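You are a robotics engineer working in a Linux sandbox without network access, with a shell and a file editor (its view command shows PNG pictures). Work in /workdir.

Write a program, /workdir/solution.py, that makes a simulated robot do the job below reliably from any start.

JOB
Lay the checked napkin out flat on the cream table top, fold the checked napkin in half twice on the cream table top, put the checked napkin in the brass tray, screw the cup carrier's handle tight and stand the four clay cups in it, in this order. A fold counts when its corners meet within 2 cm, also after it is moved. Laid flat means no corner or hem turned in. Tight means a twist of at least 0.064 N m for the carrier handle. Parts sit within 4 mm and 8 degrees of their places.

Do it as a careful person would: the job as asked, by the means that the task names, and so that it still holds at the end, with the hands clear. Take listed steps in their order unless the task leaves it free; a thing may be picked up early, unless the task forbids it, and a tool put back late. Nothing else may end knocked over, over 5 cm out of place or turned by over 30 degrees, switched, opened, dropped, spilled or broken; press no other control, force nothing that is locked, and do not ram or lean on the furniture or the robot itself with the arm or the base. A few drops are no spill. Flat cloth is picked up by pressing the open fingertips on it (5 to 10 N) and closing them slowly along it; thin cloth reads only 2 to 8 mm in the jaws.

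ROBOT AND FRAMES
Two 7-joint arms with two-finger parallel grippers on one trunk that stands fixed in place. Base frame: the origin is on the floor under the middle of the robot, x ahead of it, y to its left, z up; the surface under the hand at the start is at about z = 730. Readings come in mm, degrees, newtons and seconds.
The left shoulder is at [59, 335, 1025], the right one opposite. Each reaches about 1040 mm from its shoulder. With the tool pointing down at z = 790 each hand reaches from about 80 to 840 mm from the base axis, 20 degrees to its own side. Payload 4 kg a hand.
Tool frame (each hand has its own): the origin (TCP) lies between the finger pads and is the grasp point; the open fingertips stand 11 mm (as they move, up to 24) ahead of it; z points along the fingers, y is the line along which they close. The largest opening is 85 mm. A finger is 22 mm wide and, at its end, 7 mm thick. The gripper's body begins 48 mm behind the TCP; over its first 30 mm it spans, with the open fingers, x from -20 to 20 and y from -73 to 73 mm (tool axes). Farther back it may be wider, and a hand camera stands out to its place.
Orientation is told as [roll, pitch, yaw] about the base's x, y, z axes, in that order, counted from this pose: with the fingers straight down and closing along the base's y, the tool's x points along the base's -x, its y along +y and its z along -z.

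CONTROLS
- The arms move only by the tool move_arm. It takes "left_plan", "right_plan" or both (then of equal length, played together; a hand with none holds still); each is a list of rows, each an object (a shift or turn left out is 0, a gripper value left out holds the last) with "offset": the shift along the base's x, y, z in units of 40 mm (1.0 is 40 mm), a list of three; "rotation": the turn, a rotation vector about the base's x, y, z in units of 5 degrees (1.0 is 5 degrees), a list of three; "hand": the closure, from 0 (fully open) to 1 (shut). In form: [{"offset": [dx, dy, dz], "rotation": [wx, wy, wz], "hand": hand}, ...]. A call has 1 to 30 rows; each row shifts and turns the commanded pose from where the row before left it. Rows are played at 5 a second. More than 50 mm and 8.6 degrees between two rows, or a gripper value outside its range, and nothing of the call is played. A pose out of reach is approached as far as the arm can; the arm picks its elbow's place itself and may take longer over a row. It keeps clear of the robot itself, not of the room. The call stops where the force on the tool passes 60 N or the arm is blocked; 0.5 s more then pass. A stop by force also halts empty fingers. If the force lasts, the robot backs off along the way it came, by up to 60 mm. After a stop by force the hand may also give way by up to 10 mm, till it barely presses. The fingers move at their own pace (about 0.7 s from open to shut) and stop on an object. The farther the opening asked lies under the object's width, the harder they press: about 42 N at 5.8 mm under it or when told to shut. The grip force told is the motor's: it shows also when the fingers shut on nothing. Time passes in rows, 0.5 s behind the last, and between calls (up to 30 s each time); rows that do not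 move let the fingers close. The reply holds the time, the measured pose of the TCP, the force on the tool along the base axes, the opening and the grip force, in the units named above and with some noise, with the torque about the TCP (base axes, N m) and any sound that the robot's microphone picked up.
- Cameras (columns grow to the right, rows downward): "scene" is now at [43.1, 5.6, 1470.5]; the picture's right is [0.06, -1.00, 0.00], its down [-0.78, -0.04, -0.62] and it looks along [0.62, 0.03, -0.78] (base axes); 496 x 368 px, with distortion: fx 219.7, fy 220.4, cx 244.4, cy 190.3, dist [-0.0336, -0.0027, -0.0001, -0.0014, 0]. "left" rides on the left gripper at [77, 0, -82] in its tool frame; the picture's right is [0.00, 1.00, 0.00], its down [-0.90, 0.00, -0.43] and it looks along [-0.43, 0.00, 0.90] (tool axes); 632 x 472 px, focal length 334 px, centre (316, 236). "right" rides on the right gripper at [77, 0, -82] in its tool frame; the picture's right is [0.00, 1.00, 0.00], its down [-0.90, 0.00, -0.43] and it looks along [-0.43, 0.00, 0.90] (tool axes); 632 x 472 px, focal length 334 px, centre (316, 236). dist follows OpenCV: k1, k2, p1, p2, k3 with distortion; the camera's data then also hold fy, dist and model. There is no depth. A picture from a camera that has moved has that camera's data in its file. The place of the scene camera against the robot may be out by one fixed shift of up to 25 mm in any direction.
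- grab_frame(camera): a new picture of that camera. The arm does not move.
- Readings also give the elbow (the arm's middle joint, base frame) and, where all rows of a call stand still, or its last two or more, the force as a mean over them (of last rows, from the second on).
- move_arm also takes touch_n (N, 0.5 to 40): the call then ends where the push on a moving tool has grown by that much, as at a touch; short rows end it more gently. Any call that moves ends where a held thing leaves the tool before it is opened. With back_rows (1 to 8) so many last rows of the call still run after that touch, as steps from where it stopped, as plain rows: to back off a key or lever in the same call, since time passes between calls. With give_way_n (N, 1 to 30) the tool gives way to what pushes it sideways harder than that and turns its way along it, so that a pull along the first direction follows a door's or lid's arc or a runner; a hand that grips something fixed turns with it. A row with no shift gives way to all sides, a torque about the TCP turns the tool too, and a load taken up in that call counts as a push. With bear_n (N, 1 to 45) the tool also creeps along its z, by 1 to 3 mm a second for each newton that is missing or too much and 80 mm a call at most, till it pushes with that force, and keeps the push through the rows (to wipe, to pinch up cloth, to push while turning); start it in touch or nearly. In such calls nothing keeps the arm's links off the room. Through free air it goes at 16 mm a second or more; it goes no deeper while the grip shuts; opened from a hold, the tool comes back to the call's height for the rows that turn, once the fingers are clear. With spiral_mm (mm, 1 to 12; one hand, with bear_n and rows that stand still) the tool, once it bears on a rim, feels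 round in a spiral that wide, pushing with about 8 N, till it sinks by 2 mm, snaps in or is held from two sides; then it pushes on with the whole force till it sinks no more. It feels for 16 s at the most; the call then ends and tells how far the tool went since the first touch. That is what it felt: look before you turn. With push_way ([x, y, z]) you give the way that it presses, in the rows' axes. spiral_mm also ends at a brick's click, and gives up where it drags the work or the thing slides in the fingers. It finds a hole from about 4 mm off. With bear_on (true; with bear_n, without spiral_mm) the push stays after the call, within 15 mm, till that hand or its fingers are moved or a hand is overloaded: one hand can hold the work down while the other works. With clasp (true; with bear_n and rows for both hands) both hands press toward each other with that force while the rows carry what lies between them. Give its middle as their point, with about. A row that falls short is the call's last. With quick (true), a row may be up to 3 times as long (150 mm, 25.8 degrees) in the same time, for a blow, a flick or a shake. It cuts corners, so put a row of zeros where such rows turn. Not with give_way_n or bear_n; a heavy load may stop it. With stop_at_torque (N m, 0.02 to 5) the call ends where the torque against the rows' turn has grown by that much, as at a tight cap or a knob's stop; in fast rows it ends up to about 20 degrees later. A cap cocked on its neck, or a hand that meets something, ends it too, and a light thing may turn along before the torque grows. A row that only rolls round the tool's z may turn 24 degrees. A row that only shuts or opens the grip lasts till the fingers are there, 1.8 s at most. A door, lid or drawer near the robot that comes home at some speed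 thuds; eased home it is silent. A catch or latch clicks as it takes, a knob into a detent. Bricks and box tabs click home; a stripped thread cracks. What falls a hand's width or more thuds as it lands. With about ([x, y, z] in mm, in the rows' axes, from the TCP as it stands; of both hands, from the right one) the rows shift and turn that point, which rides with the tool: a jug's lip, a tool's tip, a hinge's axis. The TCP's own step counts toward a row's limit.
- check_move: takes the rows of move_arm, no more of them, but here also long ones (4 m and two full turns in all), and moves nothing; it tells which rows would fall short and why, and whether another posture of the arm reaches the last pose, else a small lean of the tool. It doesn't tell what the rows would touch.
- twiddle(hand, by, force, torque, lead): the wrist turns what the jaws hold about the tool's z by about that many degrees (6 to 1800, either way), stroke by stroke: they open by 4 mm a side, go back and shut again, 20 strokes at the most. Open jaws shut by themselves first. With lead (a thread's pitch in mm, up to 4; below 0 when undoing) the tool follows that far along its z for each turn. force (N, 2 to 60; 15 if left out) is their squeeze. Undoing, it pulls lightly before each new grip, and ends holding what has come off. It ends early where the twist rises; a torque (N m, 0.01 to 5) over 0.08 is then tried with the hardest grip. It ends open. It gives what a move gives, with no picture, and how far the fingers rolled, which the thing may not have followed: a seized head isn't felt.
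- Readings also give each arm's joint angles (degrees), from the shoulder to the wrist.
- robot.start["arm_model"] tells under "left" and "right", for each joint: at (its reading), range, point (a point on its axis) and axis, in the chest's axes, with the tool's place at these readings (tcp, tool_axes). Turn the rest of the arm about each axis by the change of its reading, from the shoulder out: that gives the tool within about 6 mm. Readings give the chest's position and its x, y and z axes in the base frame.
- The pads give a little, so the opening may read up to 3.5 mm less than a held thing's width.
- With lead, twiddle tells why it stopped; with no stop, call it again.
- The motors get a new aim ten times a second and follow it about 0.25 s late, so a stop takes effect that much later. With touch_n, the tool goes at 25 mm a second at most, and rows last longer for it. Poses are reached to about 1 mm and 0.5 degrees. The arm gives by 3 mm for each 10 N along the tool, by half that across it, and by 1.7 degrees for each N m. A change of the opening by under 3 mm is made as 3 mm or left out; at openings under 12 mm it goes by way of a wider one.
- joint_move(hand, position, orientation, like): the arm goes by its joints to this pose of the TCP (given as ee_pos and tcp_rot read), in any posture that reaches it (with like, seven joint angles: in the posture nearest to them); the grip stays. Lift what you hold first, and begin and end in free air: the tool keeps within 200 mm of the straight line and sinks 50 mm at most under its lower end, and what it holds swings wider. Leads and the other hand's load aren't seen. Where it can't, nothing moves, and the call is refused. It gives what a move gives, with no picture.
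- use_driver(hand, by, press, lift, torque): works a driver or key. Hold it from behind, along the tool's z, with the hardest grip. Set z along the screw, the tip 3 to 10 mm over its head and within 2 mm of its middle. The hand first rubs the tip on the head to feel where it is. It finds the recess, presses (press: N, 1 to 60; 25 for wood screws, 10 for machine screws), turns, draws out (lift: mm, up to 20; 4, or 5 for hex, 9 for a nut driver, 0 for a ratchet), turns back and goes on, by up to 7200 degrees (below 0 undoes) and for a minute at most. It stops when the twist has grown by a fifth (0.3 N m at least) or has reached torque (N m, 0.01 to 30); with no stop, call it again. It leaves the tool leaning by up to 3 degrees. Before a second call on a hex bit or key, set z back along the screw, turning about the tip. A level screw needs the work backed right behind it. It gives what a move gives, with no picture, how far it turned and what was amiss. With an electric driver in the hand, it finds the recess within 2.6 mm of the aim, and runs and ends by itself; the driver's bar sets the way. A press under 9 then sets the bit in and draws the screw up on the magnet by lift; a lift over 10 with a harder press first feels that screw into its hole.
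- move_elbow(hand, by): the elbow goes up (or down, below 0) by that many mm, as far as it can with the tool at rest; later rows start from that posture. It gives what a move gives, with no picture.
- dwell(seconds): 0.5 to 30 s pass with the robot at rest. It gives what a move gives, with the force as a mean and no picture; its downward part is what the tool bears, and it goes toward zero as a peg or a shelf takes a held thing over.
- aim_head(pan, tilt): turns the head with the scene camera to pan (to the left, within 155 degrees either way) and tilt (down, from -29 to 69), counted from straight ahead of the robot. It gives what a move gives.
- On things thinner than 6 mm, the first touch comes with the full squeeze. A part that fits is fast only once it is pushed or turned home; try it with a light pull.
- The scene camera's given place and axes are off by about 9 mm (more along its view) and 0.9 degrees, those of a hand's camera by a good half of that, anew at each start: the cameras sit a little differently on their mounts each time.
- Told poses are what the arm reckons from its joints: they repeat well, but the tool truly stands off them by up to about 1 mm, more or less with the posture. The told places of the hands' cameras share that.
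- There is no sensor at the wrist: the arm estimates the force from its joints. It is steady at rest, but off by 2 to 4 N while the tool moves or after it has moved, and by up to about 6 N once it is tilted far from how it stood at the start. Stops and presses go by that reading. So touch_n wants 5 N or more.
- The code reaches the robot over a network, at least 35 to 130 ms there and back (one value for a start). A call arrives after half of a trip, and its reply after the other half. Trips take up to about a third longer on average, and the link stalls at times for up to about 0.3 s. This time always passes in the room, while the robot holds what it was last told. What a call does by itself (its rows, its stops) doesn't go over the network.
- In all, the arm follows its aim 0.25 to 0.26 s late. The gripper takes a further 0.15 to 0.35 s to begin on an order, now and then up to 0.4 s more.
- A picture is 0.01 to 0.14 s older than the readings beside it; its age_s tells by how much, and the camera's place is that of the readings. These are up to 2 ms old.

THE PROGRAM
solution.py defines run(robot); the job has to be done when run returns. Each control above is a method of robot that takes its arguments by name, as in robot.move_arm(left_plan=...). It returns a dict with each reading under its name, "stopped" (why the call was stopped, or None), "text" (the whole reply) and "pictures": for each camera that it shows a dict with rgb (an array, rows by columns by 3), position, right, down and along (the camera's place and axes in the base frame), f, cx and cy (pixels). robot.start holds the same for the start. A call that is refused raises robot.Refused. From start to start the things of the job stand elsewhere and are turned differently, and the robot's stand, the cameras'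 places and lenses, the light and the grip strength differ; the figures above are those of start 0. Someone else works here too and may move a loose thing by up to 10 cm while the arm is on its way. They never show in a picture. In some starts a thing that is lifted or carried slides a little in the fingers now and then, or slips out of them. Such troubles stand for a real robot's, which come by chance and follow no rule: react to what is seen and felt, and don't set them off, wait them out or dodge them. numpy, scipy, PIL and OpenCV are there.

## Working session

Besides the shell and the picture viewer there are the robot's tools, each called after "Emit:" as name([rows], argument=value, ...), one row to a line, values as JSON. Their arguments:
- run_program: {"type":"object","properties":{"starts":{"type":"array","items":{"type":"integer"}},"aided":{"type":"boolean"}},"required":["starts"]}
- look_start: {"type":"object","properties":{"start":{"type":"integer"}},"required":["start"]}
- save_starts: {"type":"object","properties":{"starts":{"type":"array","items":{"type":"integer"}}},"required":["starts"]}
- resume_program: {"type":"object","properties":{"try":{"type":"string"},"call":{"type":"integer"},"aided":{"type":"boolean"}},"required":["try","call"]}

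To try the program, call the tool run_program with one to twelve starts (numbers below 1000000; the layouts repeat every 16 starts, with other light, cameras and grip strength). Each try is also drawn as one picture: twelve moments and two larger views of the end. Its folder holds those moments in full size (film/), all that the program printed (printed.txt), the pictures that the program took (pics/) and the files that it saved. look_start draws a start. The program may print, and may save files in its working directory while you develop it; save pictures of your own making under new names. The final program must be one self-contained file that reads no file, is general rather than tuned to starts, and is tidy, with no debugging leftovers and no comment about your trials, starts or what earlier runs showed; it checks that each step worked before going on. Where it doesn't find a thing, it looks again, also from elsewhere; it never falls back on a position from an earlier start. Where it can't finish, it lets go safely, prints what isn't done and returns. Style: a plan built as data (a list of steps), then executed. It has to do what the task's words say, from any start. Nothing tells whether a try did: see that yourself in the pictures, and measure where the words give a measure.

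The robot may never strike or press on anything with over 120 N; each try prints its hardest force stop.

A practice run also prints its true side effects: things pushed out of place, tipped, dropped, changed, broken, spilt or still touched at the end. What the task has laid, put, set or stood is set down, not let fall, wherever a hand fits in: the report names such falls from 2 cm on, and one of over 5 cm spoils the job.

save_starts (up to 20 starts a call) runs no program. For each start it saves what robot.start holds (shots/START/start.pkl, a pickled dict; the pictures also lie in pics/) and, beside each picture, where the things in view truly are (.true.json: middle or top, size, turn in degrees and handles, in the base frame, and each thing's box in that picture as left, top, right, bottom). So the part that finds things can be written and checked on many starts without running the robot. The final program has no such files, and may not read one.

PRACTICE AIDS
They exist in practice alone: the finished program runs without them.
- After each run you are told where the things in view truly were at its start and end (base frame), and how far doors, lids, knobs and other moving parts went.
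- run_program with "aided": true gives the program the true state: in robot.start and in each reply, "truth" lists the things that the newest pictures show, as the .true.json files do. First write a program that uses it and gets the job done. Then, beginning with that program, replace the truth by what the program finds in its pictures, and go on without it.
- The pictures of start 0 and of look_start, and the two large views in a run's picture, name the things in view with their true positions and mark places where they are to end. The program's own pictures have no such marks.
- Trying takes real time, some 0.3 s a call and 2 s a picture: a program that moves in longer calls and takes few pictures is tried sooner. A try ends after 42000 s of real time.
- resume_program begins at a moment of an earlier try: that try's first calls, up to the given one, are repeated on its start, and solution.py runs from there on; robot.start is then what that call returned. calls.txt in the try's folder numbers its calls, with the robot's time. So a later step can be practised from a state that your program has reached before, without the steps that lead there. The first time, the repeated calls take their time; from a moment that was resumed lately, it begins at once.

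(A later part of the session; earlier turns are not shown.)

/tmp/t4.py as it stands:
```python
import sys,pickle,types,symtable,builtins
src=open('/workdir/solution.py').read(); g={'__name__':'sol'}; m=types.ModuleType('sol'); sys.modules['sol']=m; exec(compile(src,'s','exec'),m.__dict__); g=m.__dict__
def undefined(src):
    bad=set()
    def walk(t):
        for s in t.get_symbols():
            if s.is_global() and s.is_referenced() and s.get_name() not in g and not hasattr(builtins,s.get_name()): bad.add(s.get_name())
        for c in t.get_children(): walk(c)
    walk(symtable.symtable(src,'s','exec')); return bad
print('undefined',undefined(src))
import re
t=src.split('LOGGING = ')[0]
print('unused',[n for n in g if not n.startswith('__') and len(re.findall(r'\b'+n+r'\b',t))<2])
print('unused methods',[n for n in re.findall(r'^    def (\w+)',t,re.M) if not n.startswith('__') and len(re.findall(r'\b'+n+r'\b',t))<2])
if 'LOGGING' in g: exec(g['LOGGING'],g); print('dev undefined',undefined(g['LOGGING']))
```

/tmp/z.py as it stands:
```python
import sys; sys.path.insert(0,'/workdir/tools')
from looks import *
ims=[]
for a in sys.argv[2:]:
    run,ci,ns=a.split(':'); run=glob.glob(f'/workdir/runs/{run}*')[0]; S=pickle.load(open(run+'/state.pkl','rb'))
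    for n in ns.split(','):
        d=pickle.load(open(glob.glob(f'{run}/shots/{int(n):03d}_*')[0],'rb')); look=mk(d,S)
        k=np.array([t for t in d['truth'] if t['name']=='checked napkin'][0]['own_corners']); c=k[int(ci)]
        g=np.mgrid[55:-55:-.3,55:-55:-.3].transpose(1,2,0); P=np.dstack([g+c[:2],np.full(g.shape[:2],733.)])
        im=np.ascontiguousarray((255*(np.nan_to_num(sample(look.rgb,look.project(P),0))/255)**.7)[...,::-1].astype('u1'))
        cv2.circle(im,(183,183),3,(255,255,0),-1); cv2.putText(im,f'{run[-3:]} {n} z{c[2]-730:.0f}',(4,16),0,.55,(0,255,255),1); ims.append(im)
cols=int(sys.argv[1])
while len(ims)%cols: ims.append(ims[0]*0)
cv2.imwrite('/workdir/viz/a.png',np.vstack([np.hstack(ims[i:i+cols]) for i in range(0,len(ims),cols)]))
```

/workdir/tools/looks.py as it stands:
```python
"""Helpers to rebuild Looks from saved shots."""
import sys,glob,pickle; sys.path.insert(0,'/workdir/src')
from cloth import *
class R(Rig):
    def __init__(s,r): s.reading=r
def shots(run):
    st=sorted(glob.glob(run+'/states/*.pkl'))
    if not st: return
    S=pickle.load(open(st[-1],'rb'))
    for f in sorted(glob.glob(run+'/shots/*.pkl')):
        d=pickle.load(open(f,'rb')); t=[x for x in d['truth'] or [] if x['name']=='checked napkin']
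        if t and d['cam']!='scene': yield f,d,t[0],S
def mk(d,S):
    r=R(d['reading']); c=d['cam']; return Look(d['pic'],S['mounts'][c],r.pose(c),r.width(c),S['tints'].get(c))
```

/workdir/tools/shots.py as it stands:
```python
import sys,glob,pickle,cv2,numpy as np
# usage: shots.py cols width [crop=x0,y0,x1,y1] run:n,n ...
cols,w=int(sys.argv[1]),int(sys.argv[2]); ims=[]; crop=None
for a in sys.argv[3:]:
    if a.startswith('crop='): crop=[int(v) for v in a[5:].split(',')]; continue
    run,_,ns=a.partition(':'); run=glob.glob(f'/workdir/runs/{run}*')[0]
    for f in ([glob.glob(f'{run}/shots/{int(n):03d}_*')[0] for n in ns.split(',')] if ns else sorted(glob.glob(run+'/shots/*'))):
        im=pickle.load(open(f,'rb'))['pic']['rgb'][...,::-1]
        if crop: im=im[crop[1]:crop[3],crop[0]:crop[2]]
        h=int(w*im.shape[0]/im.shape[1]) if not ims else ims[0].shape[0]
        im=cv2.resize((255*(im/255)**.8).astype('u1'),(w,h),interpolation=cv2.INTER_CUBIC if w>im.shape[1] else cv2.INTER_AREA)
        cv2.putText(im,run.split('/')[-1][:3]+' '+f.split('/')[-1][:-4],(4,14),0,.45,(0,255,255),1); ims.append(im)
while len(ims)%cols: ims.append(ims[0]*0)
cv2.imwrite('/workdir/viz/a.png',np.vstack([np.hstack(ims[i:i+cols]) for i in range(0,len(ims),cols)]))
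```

View /workdir/viz/a.png

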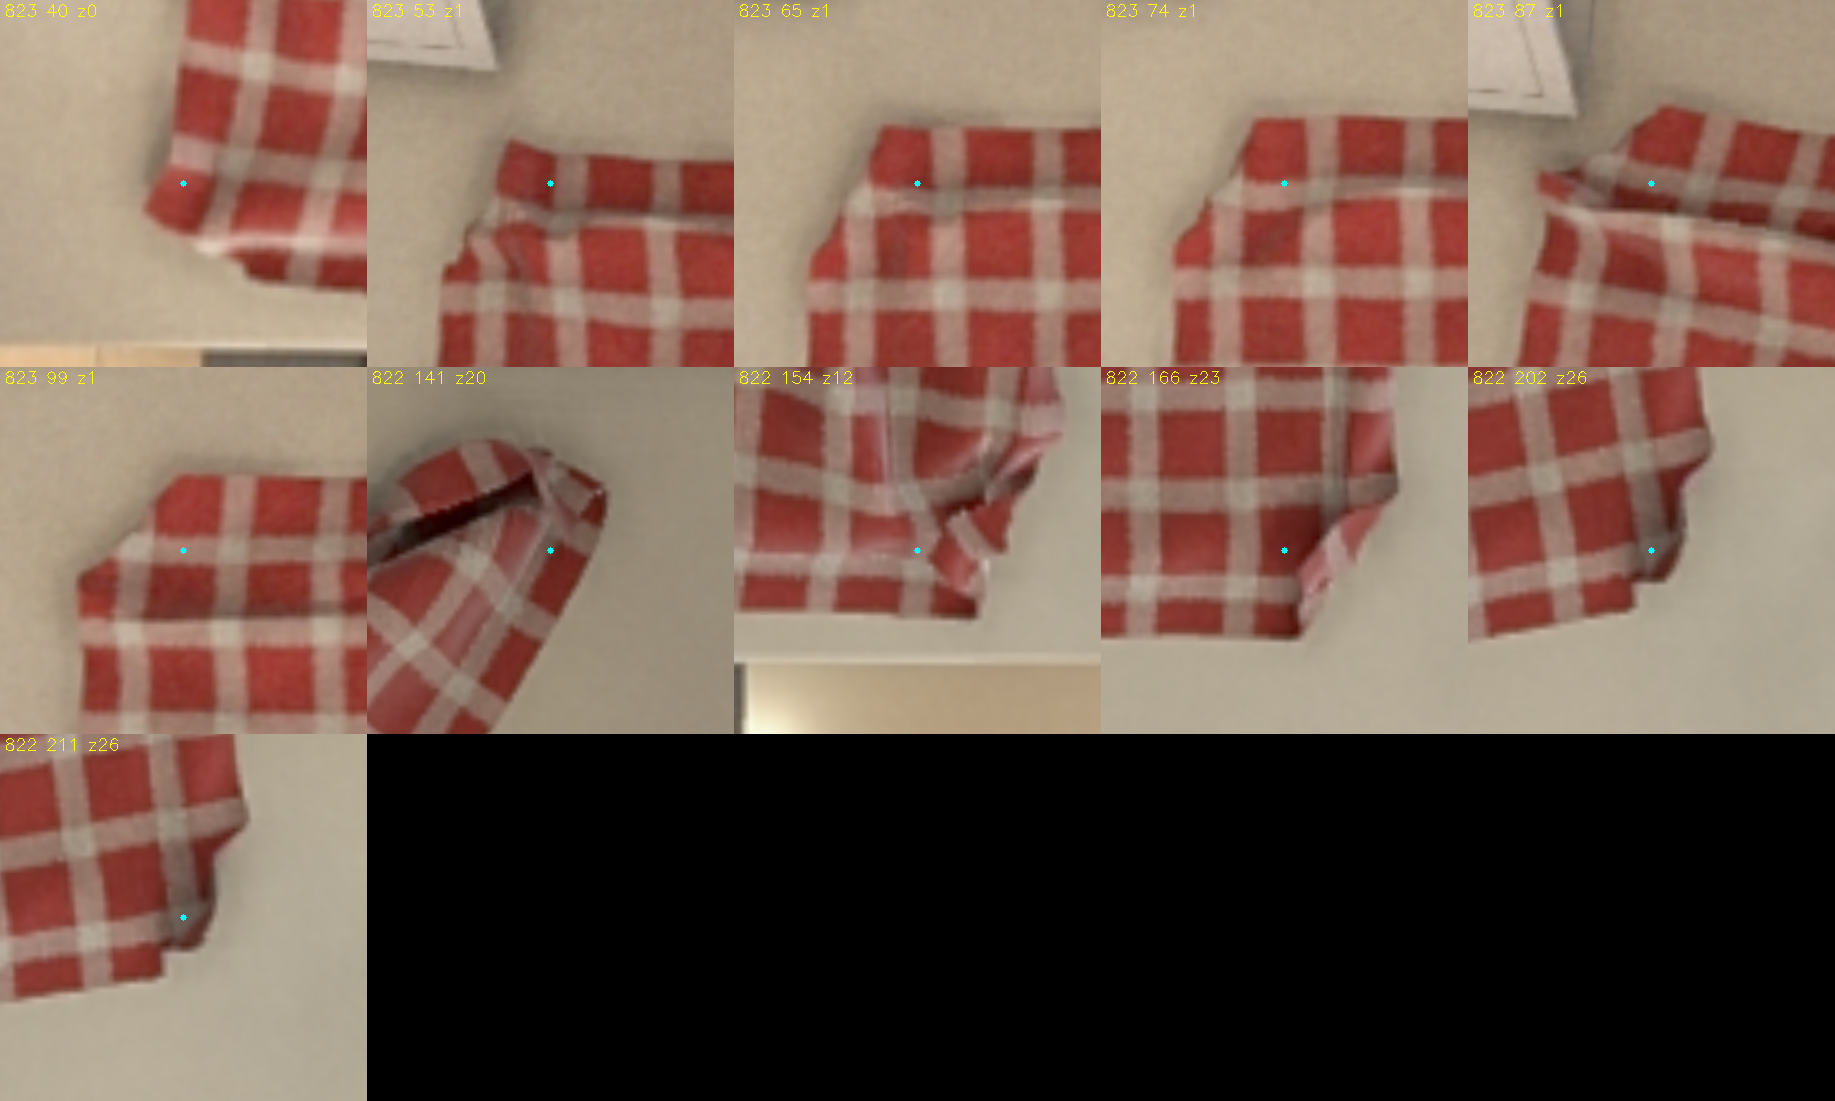

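```bash
cd /workdir
cp /tmp/z.py tools/ears.py; cp /tmp/t4.py tools/lint.py; cp /tmp/t5.py tools/mock.py
python3 - <<'E'
import glob,re
for r in sorted(glob.glob('runs/08[578]_*')+glob.glob('runs/092_*')):
    try: L=open(r+'/log.txt').read().split('\n')
    except: L=open(r+'/printed.txt').read().split('\n')
    for i,l in enumerate(L):
        if ' held w' in l:
            p2=[x for x in L[:i] if 'pinch' in x][-1]; j=max(k for k in range(i) if 'strip held' in L[k]) if any('strip held' in x for x in L[:i]) else None
            p1=[x for x in L[:j] if 'pinch' in x][-1] if j else ''
            g=[x for x in L[i:] if 'GAP' in x or 'laid w' in x][:1]
            f=lambda p:' '.join(re.sub(r'^[\d.]+:','',t) for t in p.split() if ':' in t)
            print(r[-3:],'|',f(p1).split(' ')[-1],'|',f(p2),'|',l[l.index('A['):],'|',g and g[0][g[0].index('gap'):][:7])
            break
E
```

```text
402 |  | 3.1,4,9/3.1,13,8 2.3,31,2/2.7,31,-2 | A[-149,19,3] B[-151,17,1] C[152,21,2] D[152,23,10] | gap 40 
406 |  | 2.9,9,9/3.2,15,8 2.5,32,-0/2.9,32,1 | A[-149,20,4] B[-150,16,1] C[151,13,8] D[152,21,12] | gap 17 
408 |  | 2.3,41,8/2.9,15,6 2.3,41,9/2.3,41,1 | A[-150,21,3] B[-157,18,2] C[151,19,4] D[148,22,5] | gap 21 
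500 |  | 2.2,18,9/2.2,16,8 2.2,40,0/2.2,40,2 | A[-149,20,5] B[-153,18,3] C[149,22,3] D[150,26,12] | gap 16 
501 |  | 2.1,39,8/2.3,40,9 | A[-146,21,5] B[-152,18,1] C[151,21,4] D[150,25,5] | gap 12 
502 |  | 2.4,12,8/6.8,18,9 2.4,29,2/2.9,8,0 2.4,29,2/2.4,29,0 | A[-151,20,8] B[-151,20,1] C[151,21,1] D[150,24,7] | gap 12 
503 |  | 2.8,6,8/2.8,10,10 2.0,36,1/2.4,36,0 | A[-150,19,4] B[-151,16,1] C[156,17,1] D[153,22,7] | gap 17 
504 |  | 2.8,13,11/2.8,11,9 2.3,40,0/2.3,40,2 | A[-149,24,12] B[-148,19,4] C[152,22,1] D[149,23,3] | gap 19 
505 |  | 4.1,7,8/2.7,10,9 2.4,30,0/2.4,30,1 | A[-148,19,3] B[-152,15,1] C[151,18,6] D[151,23,12] | gap 18 
506 |  | 2.8,14,8/2.8,10,8 2.5,44,-1/2.0,44,2 | A[-149,20,4] B[-154,18,2] C[152,19,1] D[149,22,1] | gap 15 
507 |  | 2.7,18,11/2.3,15,8 2.3,42,-1/2.3,42,2 | A[-149,21,4] B[-158,17,1] C[151,23,1] D[150,26,5] | gap 20 
508 |  | 2.8,10,8/2.8,14,8 2.5,32,1/2.5,32,2 | A[-149,28,5] B[-150,21,1] C[157,22,1] D[148,27,6] | gap 17 
509 |  | 2.5,10,9/2.8,13,7 2.0,42,2/2.5,42,2 | A[-150,20,6] B[-152,17,1] C[151,20,3] D[149,27,5] | gap 14 
601 | 1.9,32,-0/1.5,32,11 | 2.2,9,8/6.7,20,12 1.9,31,-1/3.0,15,2 1.9,32,-1/3.0,32,0 | A[-139,31,1] B[-151,14,1] C[148,15,2] D[152,22,7] | gap 26 
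602 | 1.9,29,-1/1.9,28,1 | 3.3,7,8/3.0,13,8 2.2,29,0/2.2,29,3 | A[-147,24,5] B[-151,20,1] C[151,9,1] D[150,25,2] | gap 28 
603 | 2.1,36,13/2.1,36,-2 | 2.5,36,6/2.5,36,10 | A[-149,23,5] B[-150,26,1] C[152,22,6] D[151,25,7] | gap 20 
604 | 1.7,39,-1/2.1,39,10 | 2.1,39,10/2.7,13,10 2.1,39,10/2.1,38,3 | A[-149,23,5] B[-152,21,1] C[154,17,7] D[148,27,12] | gap 19 
605 | 2.0,35,1/2.0,35,1 | 2.8,15,8/2.8,10,9 2.5,35,-1/2.5,35,2 | A[-151,24,6] B[-142,15,4] C[148,26,1] D[148,25,4] | gap 17 
606 | 1.5,39,1/1.5,39,0 | 2.9,14,8/2.9,8,10 2.5,39,-0/2.5,39,0 | A[-150,22,7] B[-152,23,1] C[148,20,6] D[146,22,14] | gap 15 
607 | 1.9,26,9/1.9,27,0 | 2.9,7,9/6.5,22,10 2.4,26,-0/2.9,10,-1 2.4,27,0/2.4,27,-2 | A[-150,23,5] B[-152,20,1] C[150,21,1] D[152,25,7] | gap 14 
608 | 2.1,30,0/2.1,30,-3 | 3.1,6,9/3.1,9,12 2.4,30,1/2.4,30,1 | A[-149,22,5] B[-148,25,7] C[155,21,6] D[149,23,10] | gap 21 
609 | 1.7,40,2/1.7,40,2 | 2.6,21,7/2.6,13,10 2.3,40,1/2.3,40,2 | A[-149,24,3] B[-152,19,2] C[151,21,1] D[152,24,3] | gap 10 
610 | 2.0,26,0/2.0,27,0 | 2.8,8,10/4.4,8,8 2.4,28,-0/2.4,19,-1 2.4,27,-0/2.4,28,-0 | A[-150,21,3] B[-159,15,2] C[150,26,3] D[149,29,7] | gap 16 
611 | 1.6,42,7/1.6,42,1 | 2.4,13,8/2.8,17,10 2.0,42,1/2.4,42,4 | A[-149,22,4] B[-150,19,1] C[150,24,1] D[148,27,8] | gap 13 
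812 | 2.0,42,-1/2.0,42,-1 | 2.5,40,9/3.1,6,10 2.5,40,9/2.0,42,0 | A[-151,25,3] B[-149,18,4] C[157,11,2] D[150,19,1] | gap 40 
813 | 1.6,38,0/2.0,34,9 | 2.8,3,10/2.8,17,10 2.0,38,1/2.4,38,-0 | A[-151,22,5] B[-157,19,1] C[149,24,1] D[149,26,2] | gap 14 
814 | 1.6,44,7/1.6,44,-1 | 1.9,44,6/2.9,16,6 1.9,44,6/2.6,44,1 | A[-149,20,3] B[-152,18,1] C[151,19,1] D[150,23,6] | gap 12 
815 | 2.2,26,-1/2.2,25,0 | 2.9,10,6/4.7,15,9 2.5,26,-0/2.5,19,-1 2.5,26,-0/2.5,26,-2 | A[-150,21,6] B[-153,20,1] C[147,21,7] D[150,24,8] | gap 15 
816 | 2.1,34,3/2.1,34,3 | 2.8,13,8/2.3,31,9 2.3,34,2/2.3,31,9 | A[-151,18,12] B[-157,11,2] C[148,18,1] D[150,22,6] | gap 21 
817 | 1.9,27,-0/1.9,26,0 | 4.0,6,9/2.9,11,8 2.4,27,1/2.4,27,3 | A[-149,21,7] B[-154,18,2] C[151,25,3] D[150,27,9] | gap 15 
818 | 1.9,28,0/1.9,28,-0 | 2.9,28,8/3.2,4,9 2.9,28,9/2.4,28,0 | A[-149,21,7] B[-150,26,2] C[152,23,5] D[143,20,4] | gap 11 
819 | 1.7,44,6/1.7,45,8 | 2.9,20,9/2.9,12,11 2.4,45,4/2.4,45,1 | A[-149,22,5] B[-151,21,1] C[147,23,1] D[146,27,8] | gap 12 
820 | 2.1,27,0/2.1,27,0 | 3.1,6,9/2.9,8,8 2.3,27,2/2.3,27,2 | A[-150,23,6] B[-149,20,2] C[155,18,10] D[151,23,5] | gap 19 
821 | 2.0,30,-0/2.0,30,8 | 3.3,11,10/2.6,9,8 2.6,30,1/2.3,30,2 | A[-144,18,5] B[-156,15,1] C[150,20,4] D[152,24,8] | gap 16 
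822 | 2.1,30,-1/2.1,31,3 | 2.8,9,9/2.8,11,8 2.3,31,0/2.3,31,1 | A[-150,21,1] B[-152,16,1] C[157,20,3] D[151,23,5] | gap 20 
```

```bash
cd /workdir; python3 tools/shots.py 4 470 crop=120,20,520,330 092_start812:79,106,118,131,143,156,169,182; grep -B3 -A6 "does not go into" runs/092_start815/log.txt | cut -c1-200
```

```text
  [202] take ea cup L[50,374,38] y190 l6 w55.4 er146 err[0.1,-0.4]
  [206] lower 19.8 L[-179,363,67] y170 l6 w54.0 er153 carr err[0.8,-2.0] 0.2
  [208] lower 0.3 L[49,374,39] y190 l6 w54.0 er147 carr err[0.8,-2.0] 0.2
Could not stand the four cups in the carrier: the cup does not go into its hole.
  [218] cups 4 loose 1 lying False
  [221] take ea cup L[47,380,38] y190 l6 w54.4 er139 err[-0.4,-0.9]
  [225] lower 0.6 L[-182,364,48] y170 l6 w54.4 er147 carr err[0.0,-2.4] 1.0
  [228] cups 4 loose 0 lying False
[228] t=552 rt=3528 done stand_cups
The job is done.
```

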